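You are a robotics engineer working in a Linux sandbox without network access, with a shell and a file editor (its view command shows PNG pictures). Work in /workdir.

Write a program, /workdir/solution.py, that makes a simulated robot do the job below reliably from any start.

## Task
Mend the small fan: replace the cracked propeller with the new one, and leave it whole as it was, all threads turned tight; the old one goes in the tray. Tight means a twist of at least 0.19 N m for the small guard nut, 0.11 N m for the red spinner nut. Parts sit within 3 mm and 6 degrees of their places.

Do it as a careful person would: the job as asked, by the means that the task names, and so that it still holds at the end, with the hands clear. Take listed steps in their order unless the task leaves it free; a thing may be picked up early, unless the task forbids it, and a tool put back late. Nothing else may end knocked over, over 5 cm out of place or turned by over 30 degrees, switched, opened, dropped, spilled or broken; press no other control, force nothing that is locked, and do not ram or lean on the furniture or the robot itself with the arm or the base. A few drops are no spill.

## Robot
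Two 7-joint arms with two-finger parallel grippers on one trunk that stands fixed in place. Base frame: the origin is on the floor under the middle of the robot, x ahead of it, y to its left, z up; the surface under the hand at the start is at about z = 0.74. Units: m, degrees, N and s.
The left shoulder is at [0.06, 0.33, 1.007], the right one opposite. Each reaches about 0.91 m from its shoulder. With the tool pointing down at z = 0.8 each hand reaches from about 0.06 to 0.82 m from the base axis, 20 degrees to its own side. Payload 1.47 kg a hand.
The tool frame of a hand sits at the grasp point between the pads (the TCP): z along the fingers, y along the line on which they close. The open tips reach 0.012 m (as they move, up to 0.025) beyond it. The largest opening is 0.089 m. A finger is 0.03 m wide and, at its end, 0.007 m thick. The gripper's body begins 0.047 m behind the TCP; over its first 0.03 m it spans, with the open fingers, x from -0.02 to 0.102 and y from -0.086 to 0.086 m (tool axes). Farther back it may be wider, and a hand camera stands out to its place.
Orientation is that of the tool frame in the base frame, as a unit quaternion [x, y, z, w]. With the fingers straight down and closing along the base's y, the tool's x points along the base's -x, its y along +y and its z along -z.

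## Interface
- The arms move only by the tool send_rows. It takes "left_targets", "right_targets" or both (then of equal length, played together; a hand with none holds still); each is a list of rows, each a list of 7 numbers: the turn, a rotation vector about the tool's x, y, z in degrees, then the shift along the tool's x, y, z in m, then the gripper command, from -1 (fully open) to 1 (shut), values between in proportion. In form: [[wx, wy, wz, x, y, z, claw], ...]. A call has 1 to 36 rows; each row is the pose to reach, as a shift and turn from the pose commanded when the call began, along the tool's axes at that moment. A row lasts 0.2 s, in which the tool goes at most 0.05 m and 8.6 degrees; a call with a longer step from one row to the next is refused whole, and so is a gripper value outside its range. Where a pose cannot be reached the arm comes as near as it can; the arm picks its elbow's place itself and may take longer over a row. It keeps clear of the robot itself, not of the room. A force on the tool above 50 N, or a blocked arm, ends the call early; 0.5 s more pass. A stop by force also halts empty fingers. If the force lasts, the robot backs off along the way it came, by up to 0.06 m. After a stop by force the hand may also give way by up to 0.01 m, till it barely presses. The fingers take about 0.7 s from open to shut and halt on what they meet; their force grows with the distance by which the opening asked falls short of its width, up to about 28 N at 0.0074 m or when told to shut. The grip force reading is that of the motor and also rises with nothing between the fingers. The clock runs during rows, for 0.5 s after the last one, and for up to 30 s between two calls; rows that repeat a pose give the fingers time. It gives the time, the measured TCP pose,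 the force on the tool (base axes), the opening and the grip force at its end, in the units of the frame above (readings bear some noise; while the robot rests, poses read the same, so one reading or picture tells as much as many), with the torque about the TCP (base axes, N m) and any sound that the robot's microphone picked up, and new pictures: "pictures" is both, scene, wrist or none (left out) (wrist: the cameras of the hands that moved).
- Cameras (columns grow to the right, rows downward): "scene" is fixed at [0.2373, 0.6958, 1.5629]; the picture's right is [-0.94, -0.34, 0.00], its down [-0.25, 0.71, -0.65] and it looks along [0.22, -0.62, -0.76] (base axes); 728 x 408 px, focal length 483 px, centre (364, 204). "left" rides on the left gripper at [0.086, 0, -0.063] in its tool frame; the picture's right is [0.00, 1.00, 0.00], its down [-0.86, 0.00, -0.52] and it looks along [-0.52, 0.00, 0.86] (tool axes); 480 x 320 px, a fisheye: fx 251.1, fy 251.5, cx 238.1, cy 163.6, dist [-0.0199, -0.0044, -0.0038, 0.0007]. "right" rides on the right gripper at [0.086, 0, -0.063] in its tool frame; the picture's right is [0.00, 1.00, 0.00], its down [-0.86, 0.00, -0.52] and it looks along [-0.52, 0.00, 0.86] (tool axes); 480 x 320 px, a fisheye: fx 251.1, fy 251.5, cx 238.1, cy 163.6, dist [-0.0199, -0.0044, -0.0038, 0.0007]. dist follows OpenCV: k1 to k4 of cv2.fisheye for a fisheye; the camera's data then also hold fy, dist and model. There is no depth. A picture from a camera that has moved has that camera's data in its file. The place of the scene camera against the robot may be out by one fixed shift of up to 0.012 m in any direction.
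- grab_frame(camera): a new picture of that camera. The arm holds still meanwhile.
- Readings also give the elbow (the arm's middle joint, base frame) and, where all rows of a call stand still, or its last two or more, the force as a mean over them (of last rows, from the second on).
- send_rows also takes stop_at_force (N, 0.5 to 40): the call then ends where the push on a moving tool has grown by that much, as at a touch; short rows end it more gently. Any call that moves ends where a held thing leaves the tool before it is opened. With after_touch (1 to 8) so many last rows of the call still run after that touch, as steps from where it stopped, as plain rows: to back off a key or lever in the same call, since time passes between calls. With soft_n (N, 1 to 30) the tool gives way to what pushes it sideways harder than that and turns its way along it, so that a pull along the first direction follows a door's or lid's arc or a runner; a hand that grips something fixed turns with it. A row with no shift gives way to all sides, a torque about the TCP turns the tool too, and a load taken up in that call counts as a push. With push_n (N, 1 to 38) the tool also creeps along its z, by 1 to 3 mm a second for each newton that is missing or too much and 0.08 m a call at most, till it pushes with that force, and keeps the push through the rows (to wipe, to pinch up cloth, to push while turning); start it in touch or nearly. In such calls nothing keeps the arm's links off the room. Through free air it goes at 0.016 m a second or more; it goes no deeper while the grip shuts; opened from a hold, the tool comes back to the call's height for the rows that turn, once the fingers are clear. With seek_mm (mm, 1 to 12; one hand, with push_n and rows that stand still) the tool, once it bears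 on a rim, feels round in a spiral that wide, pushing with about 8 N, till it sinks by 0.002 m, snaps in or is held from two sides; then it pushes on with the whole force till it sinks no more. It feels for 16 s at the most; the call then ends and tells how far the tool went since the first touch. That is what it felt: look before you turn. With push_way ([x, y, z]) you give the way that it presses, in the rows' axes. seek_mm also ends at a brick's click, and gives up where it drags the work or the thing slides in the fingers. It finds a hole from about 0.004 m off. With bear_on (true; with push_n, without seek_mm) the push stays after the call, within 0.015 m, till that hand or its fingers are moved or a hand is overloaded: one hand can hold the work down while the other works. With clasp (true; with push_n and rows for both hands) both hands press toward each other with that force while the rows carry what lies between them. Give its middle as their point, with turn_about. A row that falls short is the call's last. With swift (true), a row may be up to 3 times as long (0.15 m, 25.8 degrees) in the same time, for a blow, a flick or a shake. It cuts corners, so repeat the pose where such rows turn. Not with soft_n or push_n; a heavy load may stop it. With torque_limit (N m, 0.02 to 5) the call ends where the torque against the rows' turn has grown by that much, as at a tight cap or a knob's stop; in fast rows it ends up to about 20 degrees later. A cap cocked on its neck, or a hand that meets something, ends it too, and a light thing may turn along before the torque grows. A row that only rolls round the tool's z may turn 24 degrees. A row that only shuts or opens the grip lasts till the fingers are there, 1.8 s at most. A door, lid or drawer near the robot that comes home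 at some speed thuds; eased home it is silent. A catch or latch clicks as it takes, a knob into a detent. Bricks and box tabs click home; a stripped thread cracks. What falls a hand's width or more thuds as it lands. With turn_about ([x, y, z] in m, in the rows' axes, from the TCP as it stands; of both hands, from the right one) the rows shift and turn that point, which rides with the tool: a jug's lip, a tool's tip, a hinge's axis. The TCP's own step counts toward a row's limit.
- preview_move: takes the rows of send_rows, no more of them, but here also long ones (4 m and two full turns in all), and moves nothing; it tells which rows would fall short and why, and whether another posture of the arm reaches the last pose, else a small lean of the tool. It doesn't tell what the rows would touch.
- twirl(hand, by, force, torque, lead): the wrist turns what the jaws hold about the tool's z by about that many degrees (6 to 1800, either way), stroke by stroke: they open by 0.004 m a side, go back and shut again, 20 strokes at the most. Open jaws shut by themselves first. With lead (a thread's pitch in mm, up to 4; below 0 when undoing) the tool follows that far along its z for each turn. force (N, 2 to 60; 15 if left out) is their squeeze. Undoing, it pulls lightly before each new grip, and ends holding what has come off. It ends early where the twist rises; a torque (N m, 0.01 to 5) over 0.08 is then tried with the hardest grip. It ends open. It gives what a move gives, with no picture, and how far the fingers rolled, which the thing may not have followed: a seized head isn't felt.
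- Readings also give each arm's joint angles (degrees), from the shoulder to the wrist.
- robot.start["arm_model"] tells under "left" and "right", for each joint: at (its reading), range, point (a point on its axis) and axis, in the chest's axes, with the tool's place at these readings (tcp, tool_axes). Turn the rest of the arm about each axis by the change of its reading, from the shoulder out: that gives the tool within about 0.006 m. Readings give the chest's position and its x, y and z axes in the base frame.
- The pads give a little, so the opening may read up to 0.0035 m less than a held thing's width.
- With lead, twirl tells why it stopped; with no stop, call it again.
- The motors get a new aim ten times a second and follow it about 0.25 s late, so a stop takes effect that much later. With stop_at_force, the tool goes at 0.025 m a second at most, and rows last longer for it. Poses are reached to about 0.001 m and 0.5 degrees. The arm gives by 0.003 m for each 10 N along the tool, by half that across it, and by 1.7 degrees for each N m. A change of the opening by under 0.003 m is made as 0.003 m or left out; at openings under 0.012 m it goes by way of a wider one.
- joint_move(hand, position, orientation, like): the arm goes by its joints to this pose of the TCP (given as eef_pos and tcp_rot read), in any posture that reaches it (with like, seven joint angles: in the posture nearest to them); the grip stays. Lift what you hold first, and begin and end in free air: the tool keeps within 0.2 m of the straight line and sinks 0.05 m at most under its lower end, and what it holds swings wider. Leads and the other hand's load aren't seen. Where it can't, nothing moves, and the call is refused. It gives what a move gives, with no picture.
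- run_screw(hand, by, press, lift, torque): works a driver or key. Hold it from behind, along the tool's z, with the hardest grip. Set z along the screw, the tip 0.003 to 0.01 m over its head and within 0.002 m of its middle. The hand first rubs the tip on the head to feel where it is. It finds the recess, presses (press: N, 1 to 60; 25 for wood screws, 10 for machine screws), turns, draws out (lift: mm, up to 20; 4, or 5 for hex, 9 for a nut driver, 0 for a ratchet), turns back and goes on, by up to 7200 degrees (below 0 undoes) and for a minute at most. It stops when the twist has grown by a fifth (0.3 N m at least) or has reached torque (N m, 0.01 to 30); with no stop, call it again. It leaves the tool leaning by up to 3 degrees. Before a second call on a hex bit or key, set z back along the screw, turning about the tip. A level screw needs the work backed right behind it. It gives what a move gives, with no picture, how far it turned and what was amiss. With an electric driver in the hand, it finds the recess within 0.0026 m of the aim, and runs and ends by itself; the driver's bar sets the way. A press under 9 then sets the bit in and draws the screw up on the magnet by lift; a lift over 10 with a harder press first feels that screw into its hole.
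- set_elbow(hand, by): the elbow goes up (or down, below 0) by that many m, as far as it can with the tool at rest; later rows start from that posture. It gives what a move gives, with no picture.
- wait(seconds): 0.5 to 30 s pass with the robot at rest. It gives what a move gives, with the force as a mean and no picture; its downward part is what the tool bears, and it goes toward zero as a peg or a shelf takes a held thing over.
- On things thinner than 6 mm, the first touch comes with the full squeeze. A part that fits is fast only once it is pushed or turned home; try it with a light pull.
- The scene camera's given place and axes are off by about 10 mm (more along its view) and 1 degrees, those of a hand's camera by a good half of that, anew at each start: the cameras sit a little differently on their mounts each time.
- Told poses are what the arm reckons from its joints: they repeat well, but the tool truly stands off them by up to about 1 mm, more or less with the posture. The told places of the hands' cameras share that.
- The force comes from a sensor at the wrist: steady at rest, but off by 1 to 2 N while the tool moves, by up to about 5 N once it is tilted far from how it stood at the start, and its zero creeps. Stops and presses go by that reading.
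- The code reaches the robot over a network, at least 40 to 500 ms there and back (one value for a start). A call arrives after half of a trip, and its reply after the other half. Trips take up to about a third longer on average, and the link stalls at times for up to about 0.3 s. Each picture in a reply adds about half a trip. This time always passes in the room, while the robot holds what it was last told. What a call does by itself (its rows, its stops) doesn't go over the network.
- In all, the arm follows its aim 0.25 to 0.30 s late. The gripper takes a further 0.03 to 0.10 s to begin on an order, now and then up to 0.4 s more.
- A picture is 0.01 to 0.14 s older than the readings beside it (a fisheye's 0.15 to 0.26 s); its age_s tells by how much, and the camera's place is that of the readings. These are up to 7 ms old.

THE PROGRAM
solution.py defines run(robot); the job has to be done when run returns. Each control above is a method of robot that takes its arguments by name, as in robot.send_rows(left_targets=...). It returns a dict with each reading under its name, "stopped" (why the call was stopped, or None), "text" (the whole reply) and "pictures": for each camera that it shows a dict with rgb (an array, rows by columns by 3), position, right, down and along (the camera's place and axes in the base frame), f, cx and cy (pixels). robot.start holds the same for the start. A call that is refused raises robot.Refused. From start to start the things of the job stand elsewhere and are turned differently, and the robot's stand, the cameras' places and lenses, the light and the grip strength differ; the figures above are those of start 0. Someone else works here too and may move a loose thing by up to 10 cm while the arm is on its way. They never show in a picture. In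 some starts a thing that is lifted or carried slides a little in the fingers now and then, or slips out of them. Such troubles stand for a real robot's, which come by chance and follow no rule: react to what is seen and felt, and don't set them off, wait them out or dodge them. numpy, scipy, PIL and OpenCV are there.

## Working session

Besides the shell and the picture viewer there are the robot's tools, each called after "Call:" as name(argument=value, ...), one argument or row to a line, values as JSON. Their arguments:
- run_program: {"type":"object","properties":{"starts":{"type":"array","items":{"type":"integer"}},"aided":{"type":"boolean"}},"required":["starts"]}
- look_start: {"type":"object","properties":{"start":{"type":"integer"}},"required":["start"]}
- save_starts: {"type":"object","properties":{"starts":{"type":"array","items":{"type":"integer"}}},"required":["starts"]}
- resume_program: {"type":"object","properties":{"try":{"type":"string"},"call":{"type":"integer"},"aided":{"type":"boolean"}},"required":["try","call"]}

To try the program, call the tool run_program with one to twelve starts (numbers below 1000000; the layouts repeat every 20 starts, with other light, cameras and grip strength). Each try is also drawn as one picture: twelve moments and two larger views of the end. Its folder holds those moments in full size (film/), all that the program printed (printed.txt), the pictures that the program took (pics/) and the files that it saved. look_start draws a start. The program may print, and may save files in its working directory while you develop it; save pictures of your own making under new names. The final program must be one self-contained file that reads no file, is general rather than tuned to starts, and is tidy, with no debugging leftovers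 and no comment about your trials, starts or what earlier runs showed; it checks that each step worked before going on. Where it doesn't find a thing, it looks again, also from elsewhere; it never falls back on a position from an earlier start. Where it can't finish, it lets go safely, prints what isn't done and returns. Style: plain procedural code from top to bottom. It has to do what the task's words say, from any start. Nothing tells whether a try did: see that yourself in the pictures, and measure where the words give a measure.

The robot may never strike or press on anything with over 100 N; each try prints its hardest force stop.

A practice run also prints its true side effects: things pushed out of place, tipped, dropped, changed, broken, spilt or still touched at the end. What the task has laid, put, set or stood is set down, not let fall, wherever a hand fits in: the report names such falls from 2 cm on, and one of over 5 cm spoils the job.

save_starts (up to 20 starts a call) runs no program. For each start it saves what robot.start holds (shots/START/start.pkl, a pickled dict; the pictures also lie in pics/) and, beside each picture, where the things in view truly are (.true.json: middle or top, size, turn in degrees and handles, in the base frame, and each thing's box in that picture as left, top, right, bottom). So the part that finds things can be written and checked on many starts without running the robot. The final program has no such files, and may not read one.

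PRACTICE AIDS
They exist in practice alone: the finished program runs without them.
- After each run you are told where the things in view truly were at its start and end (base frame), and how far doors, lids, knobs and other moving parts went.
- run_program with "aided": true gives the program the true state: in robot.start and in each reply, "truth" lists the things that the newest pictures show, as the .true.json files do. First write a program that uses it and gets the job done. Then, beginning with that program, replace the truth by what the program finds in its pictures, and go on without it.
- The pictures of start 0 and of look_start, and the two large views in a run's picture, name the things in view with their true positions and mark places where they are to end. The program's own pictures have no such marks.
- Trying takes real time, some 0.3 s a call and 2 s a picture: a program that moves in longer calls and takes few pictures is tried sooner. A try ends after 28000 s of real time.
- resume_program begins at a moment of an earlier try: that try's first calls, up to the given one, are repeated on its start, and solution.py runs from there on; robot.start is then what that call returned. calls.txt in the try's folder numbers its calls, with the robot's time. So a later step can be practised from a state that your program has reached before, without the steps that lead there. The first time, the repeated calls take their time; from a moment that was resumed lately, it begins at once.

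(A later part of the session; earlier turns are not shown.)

```bash
cd /workdir && cat src/10_base.py
```

```text
"""Mend the small fan: swap the cracked propeller for the new one and leave it whole and tight.

Everything is located with the two wrist cameras. Heights are found and checked by touch.
Lengths are in m, angles in degrees; the heights of parts are counted from the table top.
"""
from contextlib import suppress
from functools import partial
from itertools import product

import cv2
import numpy as np
from scipy.ndimage import map_coordinates
from scipy.optimize import least_squares
from scipy.spatial.transform import Rotation

LEFT, RIGHT = 'left', 'right'
SIDE = {LEFT: 1, RIGHT: -1}
OTHER = {LEFT: RIGHT, RIGHT: LEFT}
SHOULDER = {LEFT: np.array([0.06, 0.33, 1.007]), RIGHT: np.array([0.06, -0.33, 1.007])}
FULL_OPENING = 0.089
TIP = 0.0256                # from the TCP to the tips of the nearly shut fingers
FINGER_HALF = 0.015         # half the width of a finger
WRIST = 0.247               # from the wrist to the TCP
MOST_SPAN = 0.636           # from the shoulder to the wrist, the arm nearly straight
NOMINAL_TABLE = 0.74
LOW = 0.225                 # below this height the TCP comes down slowly, ready to stop
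CLEAR = 0.25                # height at which the TCP passes over the fan
HIGH = 0.31                 # height at which the arm may change its posture
THIRDS = np.array([0, 120, 240])

# The fan's parts.
BADGE_RADIUS, BADGE_TOP = 0.014, 0.190      # green disc on the front guard's boss
GUARD_RADIUS = 0.120
PIN_CIRCLE, TAB_TOP, LUG_TOP = 0.127, 0.1345, 0.138
PIN_RADIUS, PIN_HEAD, PIN_SHANK = 0.0075, 0.014, 0.012
HOLE_RADIUS, HOLE_PITCH, BLOCK_TOP = 0.0033, 0.032, 0.016
SPINNER_HEIGHT, SPINNER_FOOT = 0.018, 0.151
HUB_HEIGHT, HUB_FOOT = 0.034, 0.117
BORE_RADIUS, SHAFT_TOP = 0.0036, 0.1635
GUARD_NUT_TOP = 0.109
TRAY_FLOOR, TRAY_RIM = 0.004, 0.030

WHITE = np.array([1.09, 1.02, 0.89])        # red, green and blue of a white part in usual indoor light

# How round things look: the colour measure in which they stand out, and rings of depth and radius.
BADGE_MARK = 'green', [(0, BADGE_RADIUS)]
BORE_MARK = 'dark', [(0, BORE_RADIUS)]
HOLE_MARK = 'dark', [(0, HOLE_RADIUS)]
PIN_MARK = 'black', [(0, PIN_RADIUS), (PIN_HEAD, PIN_RADIUS)]
SPINNER_MARK = 'red', [(0, 0.0108), (0.006, 0.0146), (SPINNER_HEIGHT, 0.0144)]

# How the fingers take them: the TCP's height `above` the top, the `opening` before and the `width` in the grip.
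# `twist` is the least that counts as tight, in N m. A thing that has fallen is searched for as far off as it may
# `roll`, between two `heights`, as a `patch` (colour measure, least and most width in pixels, usual strength)
# on a `ground` (colour measure, least value).
GUARD = dict(name='front guard', mark=BADGE_MARK, height=0.060, radius=0.137, above=0.0115, opening=0.050,
             width=0.040, roll=0.37, heights=(0.05, 0.23), patch=('pale', 9, 45, 0.6), ground=('pale', -0.2))
OVERTURNED_GUARD = dict(GUARD, heights=(0.013, 0.04), patch=('white', 15, 51, 1.0), ground=('warm', -1))
SPINNER = dict(name='spinner nut', mark=SPINNER_MARK, height=SPINNER_HEIGHT, radius=0.03, above=0.0098,
               opening=0.042, width=0.029, twist=0.11, roll=0.36, heights=(0.011, 0.19), patch=('red', 9, 41, 1.2),
               ground=('red', -0.3))
OLD_PROPELLER = dict(name='cracked propeller', mark=BORE_MARK, height=HUB_HEIGHT, radius=0.102, above=0.0135,
                     opening=0.056, width=0.0424, roll=0.2, heights=(0.03, 0.2), patch=('dark', 3, 13, 0.9),
                     ground=('warm', 0.35))
NEW_PROPELLER = dict(OLD_PROPELLER, name='new propeller', patch=('dark', 3, 13, 0.7), ground=('green', 0.25))
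GUARD_NUT = dict(name='guard nut', above=0.012, opening=0.062, width=0.049, twist=0.19)
PIN = dict(name='pin', mark=PIN_MARK, radius=0.03, opening=0.021, width=2 * PIN_RADIUS,
           roll=0.36, heights=(0.008, 0.026), patch=('black', 5, 21, 1.6), ground=('warm', 0.35))

state = {}                  # the robot, its last reply and all that has been found out so far


class Trouble(Exception):
    """A step did not work."""


class Slipped(Trouble):
    """A thing has left the fingers, or is not where they put it."""


class Missing(Trouble):
    """A fallen thing is nowhere to be seen."""


# ---------------------------------------------------------------- geometry

def unit(angle):
    angle = np.radians(angle)
    return np.stack([np.cos(angle), np.sin(angle), np.zeros_like(angle)], -1)


def up(height):
    return np.array([0.0, 0.0, height])


def level(point, z):
    return np.array([point[0], point[1], z])


def apart(a, b):
    return np.linalg.norm((np.asarray(a) - b)[..., :2], axis=-1)


def bearing(vector):
    return np.degrees(np.arctan2(vector[..., 1], vector[..., 0]))


def wrap(angle, period=360):
    return (angle + period / 2) % period - period / 2


def spin(angle):
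    return Rotation.from_euler('z', angle, degrees=True)


def down(facing, lean=0):
    """Fingers down, the camera on the side `facing`; with lean the fingers point to that side."""
    return spin(facing + 180) * Rotation.from_quat([0, 1, 0, 0]) * Rotation.from_euler('y', lean, degrees=True)


def facing_of(rotation):
    return bearing(rotation.apply([0, 1, 0])) + 90


def outward(hand, point):
    return bearing(point - SHOULDER[hand])


def winding(hand, point, facing):
    """How far the wrist is wound from its stop, 0 to 360, with the camera on the side `facing`."""
    return (SIDE[hand] * (facing - outward(hand, point)) + 180) % 360


def facing_at(hand, point, wound):
    return outward(hand, point) + SIDE[hand] * (wound - 180)


def span(hand, point, rotation):
    """How far the arm stretches, from shoulder to wrist, for this pose."""
    along = rotation.apply([0, 0, 1])
    arm = point - WRIST * along - SHOULDER[hand]
    across = arm - along * (arm @ along)
    return np.linalg.norm(arm - 0.076 * across / np.linalg.norm(across))


def within_reach(hand, point, rotation):
    """The rotation, tipped away from the shoulder as far as the arm's length asks for."""
    axis = unit(outward(hand, point) - 90)
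    for tip in range(45):
        tipped = Rotation.from_rotvec(axis * tip, degrees=True) * rotation
        if span(hand, point, tipped) <= MOST_SPAN:
            break
    return tipped


def can_hold(hand, point, rotation):
    """Whether the arm is long enough, with its wrist off the stops and clear of the trunk."""
    wrist = point - rotation.apply([0, 0, WRIST])
    return ((wrist[0] > 0.3 or SIDE[hand] * wrist[1] > -0.05) and span(hand, point, rotation) <= MOST_SPAN
            and abs(winding(hand, point, facing_of(rotation)) - 180) < 160)


# ---------------------------------------------------------------- room for the hand

def gap_to_fan(points):
    """How far the points stay from the fan's rim and lugs, seen from above."""
    fan = state['fan'][RIGHT]
    lugs = [apart(points, fan + PIN_CIRCLE * unit(angle)) - 0.017 for angle in state['lugs']]
    return np.min([apart(points, fan) - GUARD_RADIUS, *lugs], 0)


def hand_gap(point, facing):
    """How far the gripper and its camera stay from the fan, seen from above."""
    half = np.array([[0.12, 0.025], [0.075, 0.05], [0.03, 0.08], [0, 0.08], [-0.03, 0.08], [-0.035, 0.04], [-0.045, 0]])
    ahead, aside = np.r_[half, half * [1, -1]].T
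    return gap_to_fan(point + np.outer(ahead, unit(facing)) + np.outer(aside, unit(facing + 90))).min(-1)


def beside_fan(point):
    return point[2] < state['table'] + LUG_TOP - 0.02 and apart(point, state['fan'][RIGHT]) > 0.03


def within_tray(points):
    """How far points lie inside the tray's wall; outside it is below zero."""
    middle, turn, half = state['tray']
    return np.minimum(half[0] - np.abs((points - middle) @ unit(turn)),
                      half[1] - np.abs((points - middle) @ unit(turn + 90))) - 0.002


def hand_points(opening):
    """Points on the fingers, the gripper's body and its camera, in the tool's frame."""
    fingers = [(x, opening / 2 + y, z) for x in np.linspace(-FINGER_HALF, FINGER_HALF, 5)
               for y, z in ((0, TIP), (0.007, TIP), (0.012, 0.015), (0.015, -0.005))]
    body = [(x, y, z) for x in (-0.033, 0.033) for y in (0.015, 0.052) for z in np.arange(-0.05, -0.2, -0.02)]
    half = np.array([*fingers, *body, (0, opening / 2 + 0.048, -0.045), (-0.056, 0.015, -0.085),
                     (-0.056, 0.015, -0.12), (0.095, 0.015, -0.06), (0.11, 0.015, -0.08)])
    return np.r_[half, half * [1, -1, 1]]


def clearance(points):
    """How far points stay from the fan, the tray's wall and the block."""
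    height = points[..., 2] - state['table']
    return np.min([np.max([gap_to_fan(points), 0.08 - height, height - BADGE_TOP], 0),
                   np.maximum(np.abs(within_tray(points)) - 0.004, height - TRAY_RIM),
                   np.maximum(apart(points[..., None, :], state['holes']).min(-1) - 0.02, height - 0.03)], 0)


# ---------------------------------------------------------------- motion

def reading(hand, name):
    return np.array(state['now'][f'{hand}_{name}'], float)


def place(hand):
    return reading(hand, 'eef_pos')


def attitude(hand):
    return Rotation.from_quat(reading(hand, 'tcp_rot'))


def take_reply(reply):
    state['now'] = reply
    if 'left the tool' in reply['text']:
        raise Slipped('the held thing slipped out')
    return reply


def send(hand, rows, **options):
    """Play rows of turn and shift with the present gripper order; True if a guard ended them."""
    claw = 1 - 2 * state['opening'][hand] / FULL_OPENING
    rows = [[*map(float, row), claw] for row in rows]
    stopped = take_reply(state['robot'].send_rows(**{f'{hand}_targets': rows}, **options))['stopped']
    guarded = 'stop_at_force' in options or 'torque_limit' in options
    if stopped and not (guarded and ('asked' in stopped or 'blocked' in stopped)):
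        raise Trouble(stopped)
    return bool(stopped)


def follow(hand, poses, **options):
    """Play poses given in the base frame, with further rows put in where the tool turns too fast."""
    steps = [(place(hand), attitude(hand))]
    for point, rotation in poses:
        start, first = steps[-1]
        turn = (first.inv() * rotation).as_rotvec()
        count = int(np.degrees(np.linalg.norm(turn)) / 7.9) + 1
        steps += [(start + (point - start) * part, first * Rotation.from_rotvec(turn * part))
                  for part in np.arange(1, count + 1) / count]
    for first in range(1, len(steps), 22):
        here, back = place(hand), attitude(hand).inv()
        rows = [[*(back * rotation).as_rotvec(degrees=True), *back.apply(point - here)]
                for point, rotation in steps[first:first + 22]]
        if send(hand, rows, **options):
            raise Trouble('the hand met something on its way')


def wound_now(hand):
    wound = winding(hand, place(hand), facing_of(attitude(hand)))
    return wound + 360 * round((reading(hand, 'joint angles')[6] + 175 - wound) / 360)


def best_facing(hand, point, choices):
    """Of these facings the one that keeps the wrist off its stops and the hand off the fan, with least turning."""
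    def cost(facing):
        wound = winding(hand, point, facing)
        crowding = max(0, 0.03 - hand_gap(point, facing)) if beside_fan(point) else 0
        return 100 * max(0, abs(wound - 180) - 155) + 20000 * crowding + abs(wound - wound_now(hand))
    return min(choices, key=cost)


def move(hand, *points, rotation=None, step=0.04, hold=0):
    """Go through the points; the tool turns on the longest leg, the way round that the wrist allows."""
    start, first = place(hand), attitude(hand)
    last = first if rotation is None else rotation
    facing = facing_of(first)
    turn = wrap(facing_of(last) - facing)
    if rotation is not None:
        wound = winding(hand, points[-1], facing_of(last))
        turn += SIDE[hand] * 360 * round((wound - wound_now(hand) - SIDE[hand] * turn) / 360)
    tilt = (first.inv() * spin(-turn) * last).as_rotvec(degrees=True)
    legs = list(zip([start, *points], points))
    turning = int(np.argmax([apart(a, b) for a, b in legs]))
    poses = []
    for number, (a, b) in enumerate(legs):
        swing = np.hypot(turn, np.linalg.norm(tilt)) if number == turning else 0
        count = int(np.ceil(max(1, np.linalg.norm(b - a) / step, swing / 7.5)))
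        for part in np.arange(1, count + 1) / count:
            done = np.clip(number - turning + part, 0, 1)
            point = a + (b - a) * part
            turned = spin(turn * done) * first * Rotation.from_rotvec(tilt * done, degrees=True)
            poses.append((point, within_reach(hand, point, turned)))
    poses += poses[-1:] * hold
    low = [point[2] < min(start[2] - 0.005, state['table'] + LOW) for point, _ in poses]
    first_low = [*low, True].index(True)
    follow(hand, poses[:first_low])
    follow(hand, poses[first_low:], stop_at_force=10)


def reach(hand, point, rotation):
    """Go high over the point by the joints, which also puts the elbow back in its best place."""
    z = state['table'] + HIGH
    if place(hand)[2] < z - 0.01:
        move(hand, level(place(hand), z), step=0.048)
    over = level(point, max(z, point[2]))
    posture = [-SIDE[hand] * outward(hand, over), 20, 0, 90, 0, 80, winding(hand, over, facing_of(rotation)) - 180]
    rotation = within_reach(hand, over, rotation)
    for _ in range(2):
        try:
            take_reply(state['robot'].joint_move(hand=hand, position=over.tolist(), like=np.array(posture).tolist(),
                                                 orientation=rotation.as_quat().tolist()))
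            return
        except state['robot'].Refused:
            move(hand, over, rotation=rotation)


def travel(hand, point, rotation, height=CLEAR, step=0.04, hold=1):
    """Go to the point by way of the given height over the table."""
    here, z = place(hand), state['table'] + height
    over = level(point, max(z, point[2])) if apart(here, point) > 0.01 else point
    rise = [level(here, z)] if here[2] < z - 0.002 and apart(here, point) > 0.01 else []
    arrives = over[2] < point[2] + 0.002
    move(hand, *rise, over, rotation=rotation, step=step, hold=hold * arrives)
    if np.linalg.norm(place(hand) - over) > 0.005:
        reach(hand, point, rotation)
        arrives = False
    if not arrives:
        move(hand, point, rotation=rotation, step=step, hold=hold)


def shift(hand, *legs, step=0.01, **options):
    """Move along straight legs without turning; True if a guard ended the move."""
    steps = []
    for leg in legs:
        count = int(np.ceil(np.linalg.norm(leg) / step)) or 1
        steps += [attitude(hand).inv().apply(leg) / count] * count
    return any(send(hand, [[0, 0, 0, *to] for to in np.cumsum(steps[first:first + 36], 0)], **options)
               for first in range(0, len(steps), 36))


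def touch(hand, lowest, force=3.0, step=0.002):
    """Lower the TCP to `lowest` at most; True if it met something on the way."""
    return shift(hand, up(lowest - place(hand)[2]), step=step, stop_at_force=force)


def lower(hand, goal, beyond=0.0, force=3.0, step=0.002):
    """Feel down to the goal, and `beyond` it, correcting sideways on the way; True if it met something."""
    if place(hand)[2] > goal[2] + 0.008:
        way = goal + up(0.005) - place(hand)
        if shift(hand, level(way, -0.002), up(way[2] + 0.002), step=0.003, stop_at_force=force):
            return True
    way = goal - place(hand)
    return shift(hand, level(way, way[2] / 2), up(way[2] / 2 - beyond), step=step, stop_at_force=force)


def press(hand, force, lowest, stride=0.003):
    """Push straight down, giving way sideways, until the force or the height is reached or something snaps in.

    The hand then eases off without lifting. Returns whether there was a snap.
    """
    zero, back, aim = reading(hand, 'wrist_force'), attitude(hand).inv(), place(hand)
    snapped = False
    for _ in range(18):
        push = reading(hand, 'wrist_force') - zero
        if snapped or place(hand)[2] < lowest or (push[2] > force and apart(push, 0) < 0.2 * force):
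            break
        step = level(0.0003 * push, 0 if push[2] > force else -stride)
        aim += step
        blocked = send(hand, [[0, 0, 0, *back.apply(step)]] * 3, stop_at_force=30)
        snapped = 'snap' in state['now']['text']
        if blocked:
            break
    shift(hand, place(hand) - aim, step=0.004)
    return snapped


def set_fingers(hand, opening):
    state['opening'][hand] = opening
    send(hand, [[0] * 6])
    return float(reading(hand, 'opening'))


def rest(hand):
    """Take the hand aside, out of the other one's way."""
    aside = np.array([0.30, SIDE[hand] * 0.53, state['table'] + 0.35])
    if apart(place(hand), aside) > 0.03:
        reach(hand, aside, down(facing_at(hand, aside, np.clip(wound_now(hand), 60, 300))))


def work_with(hand):
    """Make room for this hand."""
    rest(OTHER[hand])
    state['hand'] = hand
    return hand
```

```bash
cd /workdir && cat src/40_handle.py src/50_steps.py
```

```text
# ---------------------------------------------------------------- handling

def note_held(hand, top):
    """The shut fingers centre a thing between them; along them it stays where it was seen."""
    state['held'] = attitude(hand).inv().apply(top - place(hand)) * [1, 0, 1]
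    state['taken'] = place(hand), attitude(hand)


def held_top(hand):
    return place(hand) + attitude(hand).apply(state['held'])


def check_held(hand, thing):
    if reading(hand, 'opening') < thing['width'] - 0.006:
        raise Slipped(f"the {thing['name']} slipped out")


def let_go(hand, thing, rise=0.035):
    set_fingers(hand, thing['opening'])
    shift(hand, up(0.012), up(rise - 0.012), step=0.012)


def put_back(hand):
    """Leave what the hand holds where it was taken, or where it is if it does not come free, and draw back."""
    if state['opening'][hand] == 0 and reading(hand, 'opening') > 0.003 and 'taken' in state:
        point, rotation = state.pop('taken')
        if apart(place(hand), point) > 0.01 and not shift(hand, up(0.05), step=0.005, stop_at_force=8):
            travel(hand, point + up(0.05), rotation, HIGH)
        touch(hand, point[2] - 0.005)
        set_fingers(hand, reading(hand, 'opening') + 0.012)
    if place(hand)[2] < state['table'] + CLEAR:
        shift(hand, attitude(hand).apply([0, 0, -0.05]), stop_at_force=8)


def attempt(step, recover=None, again=False):
    """Do a step, anew after any trouble.

    A thing that slips away, or is missed time after time, is recovered; with `again` the step is then redone.
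    """
    action = step
    for number in range(10):
        try:
            action()
            if action is step or not again:
                return
            action = step
        except Missing:
            raise
        except Trouble as trouble:
            print(f'{trouble}; trying again')
            if recover and (isinstance(trouble, Slipped) or (action is step and number >= 2)):
                state['lost'], action = place(state['hand']), recover
            with suppress(Trouble):
                put_back(state['hand'])
    raise Trouble('too many tries have failed')


def grip(hand, thing, top):
    """From just above, take a round thing by its upper end and note where that sits in the tool's frame."""
    if lower(hand, top + up(thing['above']), step=0.003) and place(hand)[2] > top[2] + thing['above'] + 0.004:
        shift(hand, up(0.02))
        raise Trouble(f"the fingers came down on the {thing['name']}")
    if abs(set_fingers(hand, 0) - thing['width']) > 0.003:
        let_go(hand, thing)
        raise Trouble(f"the fingers did not close on the {thing['name']}")
    note_held(hand, top)


def take(hand, thing, top, facing):
    """Grip a thing whose place is well known."""
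    set_fingers(hand, thing['opening'])
    reach(hand, top, down(facing))
    move(hand, top + up(0.04), rotation=down(facing))
    grip(hand, thing, top)


def pick(hand, thing, top, facing):
    """Look closely at a thing that should be at `top` and grip it."""
    if beside_fan(top) and hand_gap(top, facing) < 0.002:
        raise Slipped(f"the {thing['name']} lies too near the fan")
    rotation = down(facing)
    set_fingers(hand, thing['opening'])
    reach(hand, top, rotation)
    top, _ = sight(hand, thing['mark'], top, rotation, [0.02, 0, 0.06], 0.012)
    if top is None:
        raise Trouble(f"the {thing['name']} is not where it was seen")
    move(hand, level(top, place(hand)[2] - 0.01), top + up(0.04), rotation=rotation)
    grip(hand, thing, top)


def lift(hand, thing, way=up(0.04)):
    """Lift the held thing and, if it lay low beside the fan, draw it out from under the rim."""
    off = place(hand) - state['fan'][hand]
    out = max(0, 0.15 + thing['radius'] - apart(off + way, 0)) if off[2] < 0.11 else 0
    shift(hand, way, out * unit(bearing(off)), step=0.008)


def carry(hand, thing, top, rotation, height):
    """Take the held thing, by way of the TCP height given, to where its top is at `top`."""
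    travel(hand, top - rotation.apply(state['held']), rotation, height, step=0.03, hold=2)
    check_held(hand, thing)


def set_down(hand, thing, foot, rotation, height):
    """Stand the held thing on the spot and note where its top is; False, still holding it, if it stays too high."""
    top = foot + up(thing['height'])
    carry(hand, thing, top + up(0.05), rotation, height)
    if not touch(hand, place(hand)[2] - 0.06, step=0.003):
        raise Trouble(f"nothing was felt under the {thing['name']}")
    if held_top(hand)[2] > top[2] + 0.013:
        check_held(hand, thing)
        return False
    state['at'][thing['name']] = level(held_top(hand), top[2])
    let_go(hand, thing)
    return True


def feel_into(hand, aim, depth):
    """Find a hole by touch and enter it `depth` deep. With the TCP at `aim` the held thing should just meet its mouth.

    The highest touch marks the rim, so a thing that has slid down in the fingers is allowed for.
    """
    facing = facing_of(attitude(hand))
    rim = aim[2]
    for number, (x, y) in enumerate(((0, 0), (2.5, 0), (-2.5, 0), (0, 0), (0, 2), (0, -2), (5, 0), (-5, 0),
                                     (2.5, 2), (2.5, -2), (-2.5, 2), (-2.5, -2), (7.5, 0), (-7.5, 0), (0, 0))):
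        spot = level(aim + (x * unit(facing) + y * unit(facing + 90)) / 1000, rim)
        if number:
            shift(hand, up(rim + 0.009 - place(hand)[2]), step=0.004)
        lower(hand, spot, depth + 0.002, step=0.001)
        rim = max(rim, place(hand)[2])
        if place(hand)[2] > rim - depth:
            press(hand, 8, rim - depth - 0.0005, stride=0.002)
        if place(hand)[2] < rim - depth:
            return
    shift(hand, up(0.02))
    raise Trouble('the hole was not felt')


def feel_height(hand, top, beyond=0.006):
    """The height of a flat top, by a light touch with the shut fingers."""
    set_fingers(hand, 0)
    move(hand, top + up(TIP + np.clip(place(hand)[2] - top[2] - TIP, 0.014, 0.06)))
    lower(hand, top + up(TIP), beyond)
    height = place(hand)[2] - TIP
    shift(hand, up(0.03), step=0.015)
    return height


# ---------------------------------------------------------------- pins

PIN_INSET = 0.004           # a pin is held this far off the pads' middle, to keep them clear of the guard's wires


def way_round(hand, angle, lean, hole):
    """Poses from over a lug to over a hole of the block: round the fan, low, and with the camera turned outward."""
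    fan = state['fan'][hand]
    turn = wrap(bearing(hole - fan) - angle)
    poses = []
    wound = winding(hand, fan + PIN_CIRCLE * unit(angle), angle)
    for part in np.linspace(0, 1, 21):
        radius = np.interp(part, [0, 0.15, 0.8, 1], [PIN_CIRCLE, 0.18, 0.18, apart(hole, fan)])
        point = fan + radius * unit(angle + turn * part) + up(np.interp(part, [0.15, 0.4], [0.2, 0.09]))
        wound = np.clip(wound + wrap(winding(hand, point, angle + turn * part) - wound), 14, 346)
        poses.append((point, within_reach(hand, point, down(facing_at(hand, point, wound), lean))))
    row = bearing(state['holes'][2] - state['holes'][0])
    facing = min(row, row + 180, key=lambda facing: abs(winding(hand, hole, facing) - wound))
    return poses + [(point, down(facing, lean))]


def plan_pin(angle, hole):
    """Which hand takes the pin at this lug, how it leans to reach it and which way it goes to the block."""
    for lean in range(0, 32, 2):
        for hand in (RIGHT, LEFT):
            over = state['fan'][hand] + (PIN_CIRCLE + PIN_INSET) * unit(angle) + up(0.195)
            if (span(hand, over, down(angle, lean)) <= MOST_SPAN and abs(winding(hand, over, angle) - 180) < 166
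                    and span(hand, hole + up(0.06), down(0)) <= MOST_SPAN):
                home = state['fan'][hand] + PIN_CIRCLE * unit(angle) + up(TAB_TOP + PIN_HEAD)
                way = way_round(hand, angle, lean, hole)
                return dict(hand=hand, angle=angle, lean=lean, home=home, hole=hole, way=way)
    raise Trouble('a pin is out of reach')


def grip_pin(hand, top, rotation, depth, beyond):
    """Look closely at a pin that should stand at `top` and grip its head, `depth` deep or as deep as it goes."""
    set_fingers(hand, PIN['opening'])
    reach(hand, top - rotation.apply([0.035, 0, 0.08]), rotation)
    top, _ = sight(hand, PIN_MARK, top, rotation, [0.035, 0, 0.08], 0.008)
    if top is None:
        raise Slipped('a pin is not where it should be')
    goal = top - up(depth) + PIN_INSET * unit(facing_of(rotation)) - rotation.apply([0, 0, TIP])
    move(hand, level(goal, place(hand)[2] - 0.02), goal + up(0.02), rotation=rotation, step=0.03)
    lower(hand, goal, beyond)
    if place(hand)[2] > goal[2] + depth - 0.005 or abs(set_fingers(hand, 0) - PIN['width']) > 0.002:
        let_go(hand, PIN)
        raise Trouble('the fingers did not get a pin')
    note_held(hand, top)
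    return top


def insert_pin(hand, mouth, rotation, depth, trust):
    """From above a hole, feel the held pin's shank into it; `trust` is the weight of the hole as now seen."""
    move(hand, mouth + up(0.054) - rotation.apply(state['held']), rotation=rotation, step=0.02, hold=2)
    seen = find_round(look(hand), HOLE_MARK, mouth, 0.006)
    check_held(hand, PIN)
    if seen is not None:
        mouth = mouth + trust * (seen - mouth)
    aim = mouth + up(PIN_HEAD + PIN_SHANK) - rotation.apply(state['held'])
    move(hand, aim + up(0.014), rotation=rotation, step=0.01)
    check_held(hand, PIN)
    feel_into(hand, aim, depth)


def stand_pin(hand, pin, rotation, trust):
    """Leave the held pin standing in its hole of the block."""
    insert_pin(hand, pin['hole'], rotation, 0.004, trust)
    touch(hand, place(hand)[2] - 0.012, force=5)
    let_go(hand, dict(PIN, opening=0.03), 0.05)
    top = pin['hole'] + up(PIN_HEAD)
    if sight(hand, PIN_MARK, top, rotation, rotation.inv().apply(top - place(hand)), 0.005)[0] is None:
        raise Slipped('a pin does not stand in the block')


def park_pin(pin, top=None):
    """Draw a pin out of its lug and stand it in the block; `top` is given if it stands loose on the lug."""
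    hand = work_with(pin['hand'])
    seen = grip_pin(hand, pin['home'] if top is None else top, down(pin['angle'], pin['lean']),
                    TAB_TOP + PIN_HEAD - LUG_TOP, 0.003)
    if top is None:
        pin.update(home=seen, grip=place(hand))
    shift(hand, up(0.036), step=0.003)
    check_held(hand, PIN)
    follow(hand, pin['way'][1:])
    stand_pin(hand, pin, pin['way'][-1][1], 1.0)


def take_from_block(pin, top):
    hand = work_with(pin['hand'])
    depth = PIN_HEAD - 0.0012 - (FINGER_HALF + PIN_INSET) * np.sin(np.radians(pin['lean']))
    grip_pin(hand, top, pin['way'][-1][1], depth, 0)
    shift(hand, up(0.02), step=0.005)
    return hand


def press_pin(pin, snapped):
    """Press the pin's head with the shut fingers unless it is home; True if it is then as low as it was at first."""
    hand, rotation = pin['hand'], down(pin['angle'], pin['lean'])
    set_fingers(hand, 0)
    inset = min(PIN_INSET + 0.002 * pin['lean'], FINGER_HALF - 0.002)
    goal = pin['home'] + inset * unit(pin['angle']) - rotation.apply([0, 0, TIP])
    goal += up(min(FINGER_HALF, inset + PIN_RADIUS) * np.sin(np.radians(pin['lean'])))
    move(hand, goal + up(0.013), rotation=rotation, hold=1)
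    lower(hand, goal, 0.004)
    print('done: pin stands', snapped, place(hand)[2] - goal[2])
    if not snapped or place(hand)[2] > goal[2] + 0.001:
        snapped = press(hand, 38, goal[2] - 0.003)
        move(hand, goal + up(0.008), rotation=rotation, hold=1)
        lower(hand, goal, 0.004)
    proud = place(hand)[2] - goal[2]
    print('done: pin pressed', snapped, proud)
    shift(hand, up(0.03), step=0.01)
    return -0.003 < proud < (0.002 if snapped else 0.001)


def fit_pin(pin):
    """Fetch a pin from the block and press it home in its lug."""
    hand = take_from_block(pin, pin['hole'] + up(PIN_HEAD))
    follow(hand, pin['way'][:0:-1])
    rotation = down(pin['angle'], pin['lean'])
    insert_pin(hand, pin['home'] - up(PIN_HEAD), rotation, 0.0022, 0.6)
    snapped = press(hand, 30, pin['home'][2] - rotation.apply(state['held'])[2] + 0.0015)
    let_go(hand, PIN, 0.026)
    for _ in range(3):
        if press_pin(pin, snapped):
            return
        grip_pin(hand, pin['home'] + up(0.005), rotation, 0.011, 0)
        let_go(hand, PIN, 0.026)
    raise Trouble('a pin did not go home')


# ---------------------------------------------------------------- threads

def twirl(hand, thing, **options):
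    text = take_reply(state['robot'].twirl(hand=hand, **options))['text']
    state['opening'][hand] = 0 if 'still held' in text else thing['opening']
    return text


def unscrew(hand):
    for _ in range(6):
        if 'still held' in twirl(hand, SPINNER, by=-1500, force=28, lead=-1):
            return
    raise Trouble('the spinner nut did not come off')


def withstands(hand, twist):
    """Whether the nut between the fingers stands up to this twist within a few degrees."""
    set_fingers(hand, 0)
    zero = reading(hand, 'torque')[2]
    for _ in range(6):
        send(hand, [[0, 0, 0.5, 0, 0, 0]] * 3)
        if reading(hand, 'torque')[2] - zero > twist:
            return True
    return False


def tighten(hand, nut):
    """Run the nut down and make sure that it is tighter than asked."""
    for _ in range(7):
        text = twirl(hand, nut, by=1500, force=20, lead=1, torque=1.4 * nut['twist'])
        if 'rose to the torque' in text and withstands(hand, 1.3 * nut['twist']):
            return
    let_go(hand, nut)
    raise Trouble(f"the {nut['name']} did not get tight")


# ---------------------------------------------------------------- guard, nuts and propellers

def seat_guard(hand, rotation):
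    """Lower the held guard onto the fan, turned a little to and fro until its tabs drop into the lugs, and let go."""
    seat = state['fan'][hand] + up(BADGE_TOP)
    carry(hand, GUARD, seat + up(0.025), rotation, 0.268)
    for turn in 1.2 * np.array([0, 1, 2, 3, -1, -2, -3, 4, 5, -4, -5, 0]):
        turned = spin(turn) * rotation
        aim = seat - turned.apply(state['held'])
        move(hand, aim + up(0.018), rotation=turned, hold=1)
        lower(hand, aim, 0.005, force=4)
        if place(hand)[2] < aim[2] + 0.003:
            break
    let_go(hand, GUARD)


def take_guard_off():
    """Lift the front guard by its boss and lay it on a free part of the table."""
    hand = work_with(LEFT)
    state['spot'] = spot_for_guard(hand)
    facing = state['lugs'][0] + 300
    take(hand, GUARD, state['fan'][hand] + up(BADGE_TOP), facing)
    shift(hand, up(0.015), step=0.004)
    if not set_down(hand, GUARD, state['spot'], down(facing), 0.268):
        seat_guard(hand, down(facing))
        raise Trouble('something was in the way of the front guard')


def take_spinner_off(height=None):
    """Unscrew the spinner nut and stand it on the table; `height` is that of its top if it is not down on the hub."""
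    hand = work_with(RIGHT)
    fan = state['fan'][hand]
    spot = spot_for_spinner(hand)
    take(hand, SPINNER, level(fan, height or fan[2] + SPINNER_FOOT + SPINNER_HEIGHT), facing_at(hand, fan, 180))
    unscrew(hand)
    shift(hand, up(0.015), step=0.005)
    for _ in range(3):
        if set_down(hand, SPINNER, spot, down(best_facing(hand, spot, np.arange(0, 360, 15))), 0.215):
            return
        spot = spot_for_spinner(hand)
    raise Trouble('there is no room for the spinner nut')


def take_old_propeller_off():
    """Draw the cracked propeller off the shaft and lay it in the tray."""
    hand = work_with(RIGHT)
    fan = state['fan'][hand]
    state['tray'] = locate_tray(hand)
    foot, facing = spot_in_tray(hand)
    hub = fan + up(HUB_FOOT + HUB_HEIGHT)
    state['blades'] = blade_turn(view_from(hand, hub, down(facing_at(hand, fan, 100)), [0, 0, 0.14]), 'red', hub)
    take(hand, OLD_PROPELLER, hub, best_facing(hand, hub, state['blades'] + THIRDS))
    shift(hand, up(0.05), step=0.006)
    if not set_down(hand, OLD_PROPELLER, foot, down(facing), 0.235):
        let_go(hand, OLD_PROPELLER)
        raise Slipped('the cracked propeller did not go down into the tray')


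def check_tray():
    """Make sure that the old propeller lies flat on the tray's floor."""
    hand = work_with(RIGHT)
    hub = state['at'][OLD_PROPELLER['name']]
    state['tray'] = locate_tray(hand)
    rotation = down(bearing(hub - state['fan'][hand]))
    reach(hand, hub, rotation)
    top, _ = sight(hand, BORE_MARK, hub, rotation, [0.02, 0, 0.1], 0.015)
    if top is None or within_tray(top) < 0.075 or abs(feel_height(hand, top) - hub[2]) > 0.003:
        raise Slipped('the cracked propeller does not lie flat in the tray')


def tighten_guard_nut():
    hand = work_with(RIGHT)
    fan = state['fan'][hand]
    take(hand, GUARD_NUT, fan + up(GUARD_NUT_TOP), facing_at(hand, fan, 150))
    tighten(hand, GUARD_NUT)
    let_go(hand, GUARD_NUT, 0.09)


def hub_seated(hand):
    """Whether a propeller sits right down on the shaft, by a touch on its hub beside the shaft's end."""
    seat = state['fan'][hand] + up(HUB_FOOT + HUB_HEIGHT)
    return -0.0045 < feel_height(hand, seat + attitude(hand).apply([0, 0.019, 0]), 0.008) - seat[2] < 0.002


def fit_new_propeller():
    """Feel the new propeller onto the shaft, with its blades where the old ones were."""
    if state['fitted']:
        return
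    hand = work_with(LEFT)
    fan = state['fan'][hand]
    hub, turn = locate_new_propeller(hand)
    state['at'].setdefault(NEW_PROPELLER['name'], hub)
    facing = best_facing(hand, hub, turn + np.arange(0, 360, 60))
    pick(hand, NEW_PROPELLER, hub, facing)
    lift(hand, NEW_PROPELLER)
    seat = fan + up(HUB_FOOT + HUB_HEIGHT)
    rotation = down(best_facing(hand, seat, facing + state['blades'] - turn + THIRDS))
    mouth = fan + up(SHAFT_TOP + HUB_HEIGHT)
    carry(hand, NEW_PROPELLER, mouth + up(0.02), rotation, 0.235)
    feel_into(hand, mouth - rotation.apply(state['held']), 0.006)
    touch(hand, place(hand)[2] - 0.048, force=6, step=0.0025)
    let_go(hand, NEW_PROPELLER, 0.05)
    state['fitted'] = hub_seated(hand)
    if not state['fitted']:
        raise Slipped('the new propeller is not down on its seat')


def fit_spinner():
    """Feel the spinner nut onto the shaft, tighten it and check that it is down on the hub."""
    hand = work_with(RIGHT)
    fan = state['fan'][hand]
    top = locate_spinner(hand)
    facings = [facing for facing in range(0, 360, 15)
               if clearance(top + up(SPINNER['above']) + down(facing).apply(hand_points(SPINNER['opening']))).min() > 0]
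    if not facings:
        raise Slipped('the spinner nut lies in a tight place')
    pick(hand, SPINNER, top, best_facing(hand, top, facings))
    lift(hand, SPINNER)
    rotation = down(facing_at(hand, fan, 150))
    mouth = fan + up(SHAFT_TOP + SPINNER_HEIGHT)
    carry(hand, SPINNER, mouth + up(0.018), rotation, 0.215)
    feel_into(hand, mouth - rotation.apply(state['held']), 0.0035)
    tighten(hand, SPINNER)
    let_go(hand, SPINNER)
    top = fan + up(SPINNER_FOOT + SPINNER_HEIGHT)
    proud = feel_height(hand, top) - top[2]
    print('done: spinner proud by', proud)
    if abs(proud) > 0.002:
        raise Slipped('the spinner nut is not down on the hub')


def fit_guard():
    """Seat the front guard with its tabs in the lugs and check its height."""
    hand = work_with(LEFT)
    seat = state['fan'][hand] + up(BADGE_TOP)
    top, turn = locate_guard(hand)
    lug = np.mean([wrap(bearing(pin['home'] - state['fan'][pin['hand']]) - pin['angle']) for pin in state['pins']])
    lug += state['lugs'][0]
    turn = wrap(turn - lug, 120)
    pick(hand, GUARD, top, lug + turn + 300)
    rotation = down(facing_of(attitude(hand)) - turn)
    lift(hand, GUARD)
    for tries_left in (2, 1, 0):
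        seat_guard(hand, rotation)
        height = feel_height(hand, seat)
        print('done: guard proud by', height - seat[2])
        if height < seat[2] + 0.0013:
            return
        with suppress(Trouble):
            if tries_left:
                pick(hand, GUARD, level(seat, height), facing_of(rotation))
                continue
        raise Slipped('the front guard is not down in its seat')
```

```bash
cd /workdir && cat src/20_vision.py src/90_dev.py; cat runs/043_start310/printed.txt
```

```text
# ---------------------------------------------------------------- pictures

def prepare(hand, picture):
    """The picture with the colour measures that tell the parts apart."""
    colours = np.float32(picture['rgb'] * state['gains'][hand])
    red, green, blue = cv2.GaussianBlur(colours, (0, 0), 0.7).transpose(2, 0, 1)
    left, _, right = np.linalg.svd(np.array([picture['right'], picture['down'], picture['along']], float).T)
    total = red + green + blue + 20
    green, warm, dark = 3 * (green - red) / total, 3 * (red - blue) / total, -np.log(total)
    return dict(picture, hand=hand, axes=left @ right, green=green, red=-green, warm=warm, dark=dark,
                black=dark - warm, white=-dark - warm, pale=np.where(green < 0.43, green, -0.3))


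def look(hand):
    return prepare(hand, state['robot'].grab_frame(camera=hand)['pictures'][hand])


def camera(picture, mount=None):
    mount = state['mount'][picture['hand']] if mount is None else mount
    return (picture['position'] + picture['axes'] @ mount[:3],
            picture['axes'] @ Rotation.from_rotvec(mount[3:]).as_matrix())


def project(picture, points, mount=None):
    """Column and row of the points in the fisheye picture."""
    eye, axes = camera(picture, mount)
    seen = (points - eye) @ axes
    aside = np.hypot(seen[..., 0], seen[..., 1]) + 1e-12
    angle = np.arctan2(aside, seen[..., 2])
    bent = angle * np.polyval([*picture['dist'][::-1], 1], np.minimum(angle, 1.2) ** 2) / aside
    return np.stack([picture['cx'] + picture['f'] * seen[..., 0] * bent,
                     picture['cy'] + picture['fy'] * seen[..., 1] * bent], -1)


def sample(picture, measure, points, last_row=320):
    """The picture's measure where it shows these points; NaN outside the picture."""
    column, row = np.moveaxis(project(picture, points), -1, 0)
    values = map_coordinates(picture[measure], [row, column], order=1, cval=np.nan)
    inside = (np.hypot(column - picture['cx'], row - picture['cy']) < 250) & (row < last_row)
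    return np.where(inside, values, np.nan)


def table_view(picture, measure, cells):
    """The measure at the cells, leaving out the rows in which the fingers stand."""
    return sample(picture, measure, cells, last_row=205)


def grid(middle, half, pitch):
    steps = np.arange(-half, half + pitch / 2, pitch)
    x, y = np.meshgrid(steps, steps, indexing='ij')
    return middle + np.stack([x, y, np.zeros_like(x)], -1)


def best_cell(cells, scores):
    return cells[np.unravel_index(scores.argmax(), scores.shape)]


def largest_patch(mask):
    count, labels, stats, _ = cv2.connectedComponentsWithStats(mask.astype(np.uint8))
    return labels == 1 + stats[1:, cv2.CC_STAT_AREA].argmax() if count > 1 else mask


def outline(picture, top, rings, count):
    """Points on the silhouette of an upright round thing, relative to its top, and their outward directions."""
    normals = unit(np.arange(count) * 360 / count)
    depths, radii = np.transpose(rings)
    eye = camera(picture)[0] - top
    shrink = eye[2] / (eye[2] + depths)
    ring = (np.outer(normals @ eye, 1 - shrink) + radii * shrink).argmax(1)
    return radii[ring, None] * normals - np.outer(depths[ring], up(1)), normals


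def contrast(picture, mark, tops, band):
    """For each possible top: by how much the mark's measure falls across nearly all of its silhouette."""
    measure, rings = mark
    rim, normals = outline(picture, tops.reshape(-1, 3).mean(0), rings, 16)
    points = tops[..., None, :] + rim
    fall = sample(picture, measure, points - band * normals) - sample(picture, measure, points + band * normals)
    return np.sort(np.nan_to_num(fall, nan=-1.0), -1)[..., 2:10].mean(-1)


def fit_round(picture, mark, top, band):
    """Fit the silhouette to the nearest edges: the top, the change of radius and the share of edges that agree."""
    measure, rings = mark
    steps = np.linspace(-band, band, 33)
    grown = 0.0
    for _ in range(3):
        rim, normals = outline(picture, top, rings, 48)
        profiles = sample(picture, measure, top + rim[:, None] + normals[:, None] * (grown + steps[:, None]))
        falls = np.nan_to_num(-np.gradient(profiles, axis=1))
        strongest = falls.max(1, keepdims=True)
        weights = np.clip(falls - 0.6 * strongest, 0, None) + 1e-12
        weights *= np.abs(steps - steps[falls.argmax(1), None]) < 0.5 * band
        edges = weights @ steps / weights.sum(1)
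        design = np.column_stack([normals[:, :2], np.ones(len(normals))])
        trust = np.clip(strongest[:, 0] / (np.median(strongest) + 1e-9), 0, 1)
        misses = np.zeros(len(normals))
        for _ in range(6):
            weight = trust / (1 + (misses / 0.0003) ** 2)
            change = np.linalg.lstsq(design * weight[:, None], edges * weight, rcond=None)[0]
            misses = design @ change - edges
        top = top + level(change, 0)
        grown += np.clip(change[2], -band / 2, band / 2)
    return top, grown, np.mean((np.abs(misses) < 0.0006) & (trust > 0.3))


def find_round(picture, mark, guess, half):
    """The top of a round thing within `half` of the guess, or None."""
    radius = np.max(mark[1], 0)[1]
    band = min(0.0025, 0.6 * radius)
    tops = grid(guess, half, max(0.6 * band, half / 70))
    scores = contrast(picture, mark, tops, band)
    if scores.max() < 0.1:
        return None
    top, grown, agreeing = fit_round(picture, mark, best_cell(tops, scores), band)
    pixel = np.linalg.norm(camera(picture)[0] - top) / picture['f']
    if agreeing < 0.55 or abs(grown) > 0.0003 + 0.15 * radius + 1.2 * pixel:
        return None
    return top


def view_from(hand, point, rotation, offset, height=CLEAR):
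    """Take a picture with the point at this offset in the tool's frame, or from higher up if the fan is in the way."""
    spot = point - rotation.apply(offset)
    if spot[2] < state['table'] + BADGE_TOP and hand_gap(spot, facing_of(rotation)) < 0.01:
        spot[2] = state['table'] + BADGE_TOP
    travel(hand, spot, rotation, height, hold=2)
    return look(hand)


def sight(hand, mark, top, rotation, offset, half):
    """Look closely for a round thing, also from two other sides in case of glare: its top, or None, and the picture."""
    for aside in ([0, 0, 0], [0, 0.045, 0.06], [0, -0.045, 0.06]):
        picture = view_from(hand, top, rotation, np.add(offset, aside))
        seen = find_round(picture, mark, top, half)
        if seen is not None:
            break
    return seen, picture


def views_round(hand, point):
    """Pictures of the table round a point, from high up and from one side after another."""
    set_fingers(hand, FULL_OPENING)
    for wound, aside in ((180, 0.05), (80, 0.05), (280, 0.05), (180, -0.08), (40, 0.12), (320, 0.12)):
        facing = facing_at(hand, point, wound)
        reach(hand, point + aside * unit(facing), down(facing))
        yield look(hand)




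# ======================= dev wrapper =======================
import pickle, sys, builtins, traceback, time as _time
_real_run = globals().get('experiment', None) or run
_LOG = open('log.txt', 'w')
def log(*a):
    _LOG.write(' '.join(str(np.round(x, 4).tolist()) if isinstance(x, (np.ndarray, float, np.floating)) else str(x) for x in a) + '\n'); _LOG.flush()
def print(*a):
    log('PRINT t=%s' % state.get('now', {}).get('time'), *a)
    if not str(a[0]).startswith('done:'): builtins.print(*a)
def _stack():
    out = []; f = sys._getframe(2)
    while f and f.f_code.co_name not in ('run', 'experiment'):
        if f.f_code.co_name not in ('send', 'follow', 'call', '<listcomp>', 'attempt', '<genexpr>'): out.append(f.f_code.co_name)
        f = f.f_back
    return '/'.join(out[::-1])
class _Proxy:
    def __init__(s, r): s.r = r; s.start = r.start; s.Refused = r.Refused; s.n = 0; s.k = 0
    def __getattr__(s, name):
        def call(**k):
            s.k += 1
            where = _stack()
            slip = name == 'send_rows' and 'inject' in globals() and inject(k, where)
            r = getattr(s.r, name)(**k)
            if slip:
                s.r.wait(seconds=2); r = dict(r); r['text'] += '\nINJECTED: the held thing left the tool'
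            if name == 'grab_frame':
                cam = k['camera']; s.n += 1
                pic = dict(r['pictures'][cam])
                pickle.dump(dict(pic=pic, hand=cam, truth=r.get('truth'), where=where, mount=state.get('mount'), gains=state.get('gains'), fan=state.get('fan'), lost=state.get('lost'), spot=state.get('spot'), at=state.get('at'), pins=state.get('pins'), blades=state.get('blades'), holes=state.get('holes'), lugs=state.get('lugs'), tray=state.get('tray'), table=state['table'],
                                 r={a: b for a, b in state.get('now', {}).items() if a not in ('pictures', 'truth', 'arm_model')}), open('p%03d.pkl' % s.n, 'wb'))
                state['truth'] = r.get('truth')
                log('#%d pic p%03d %s %s' % (s.k, s.n, cam, where))
                return r
            h = k.get('hand') or ('left' if 'left_targets' in k else 'right' if 'right_targets' in k else state.get('last_hand', 'left'))
            state['last_hand'] = h
            extra = [l.replace("the force on the tool changed by as much as was asked; the commanded pose now lies on the row's line, as far along as the tool got", 'TOUCH')[:170] for l in r['text'].split('\n') if not l.startswith(('time', 'left_', 'right_', 'chest', 'left joints', 'right joints', 'stops so far'))]
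            q = Rotation.from_quat(r[h + '_tcp_rot']); z = q.apply([0, 0, 1])
            log('#%d t%.1f %s %s %s' % (s.k, r['time'], h[0].upper(), where, '' if name == 'send_rows' else name), 'p', np.array(r[h + '_eef_pos']), 'fac %.1f tilt %.1f' % (wrap(facing_of(q)), np.degrees(np.arccos(min(1, -z[2])))), 'F', r[h + '_wrist_force'], 'Tz', r[h + '_torque'][2], 'w', r[h + '_opening'], 'J %d %d %d %d' % tuple(np.array(r[h + '_joint angles'])[[0, 1, 2, 6]]), extra or '')
            return r
        return call
def run(robot):
    try:
        _real_run(_Proxy(robot))
    except Exception as e:
        log(traceback.format_exc()); builtins.print('CRASH', repr(e)[:200])
the fingers came down on the front guard; trying again
the fingers came down on the front guard; trying again
the fingers came down on the front guard; trying again
the fingers came down on the front guard; trying again
the fingers came down on the front guard; trying again
the fingers came down on the front guard; trying again
Stopped: too many tries have failed. Not done: fit the front guard; press the guard pins home.
```

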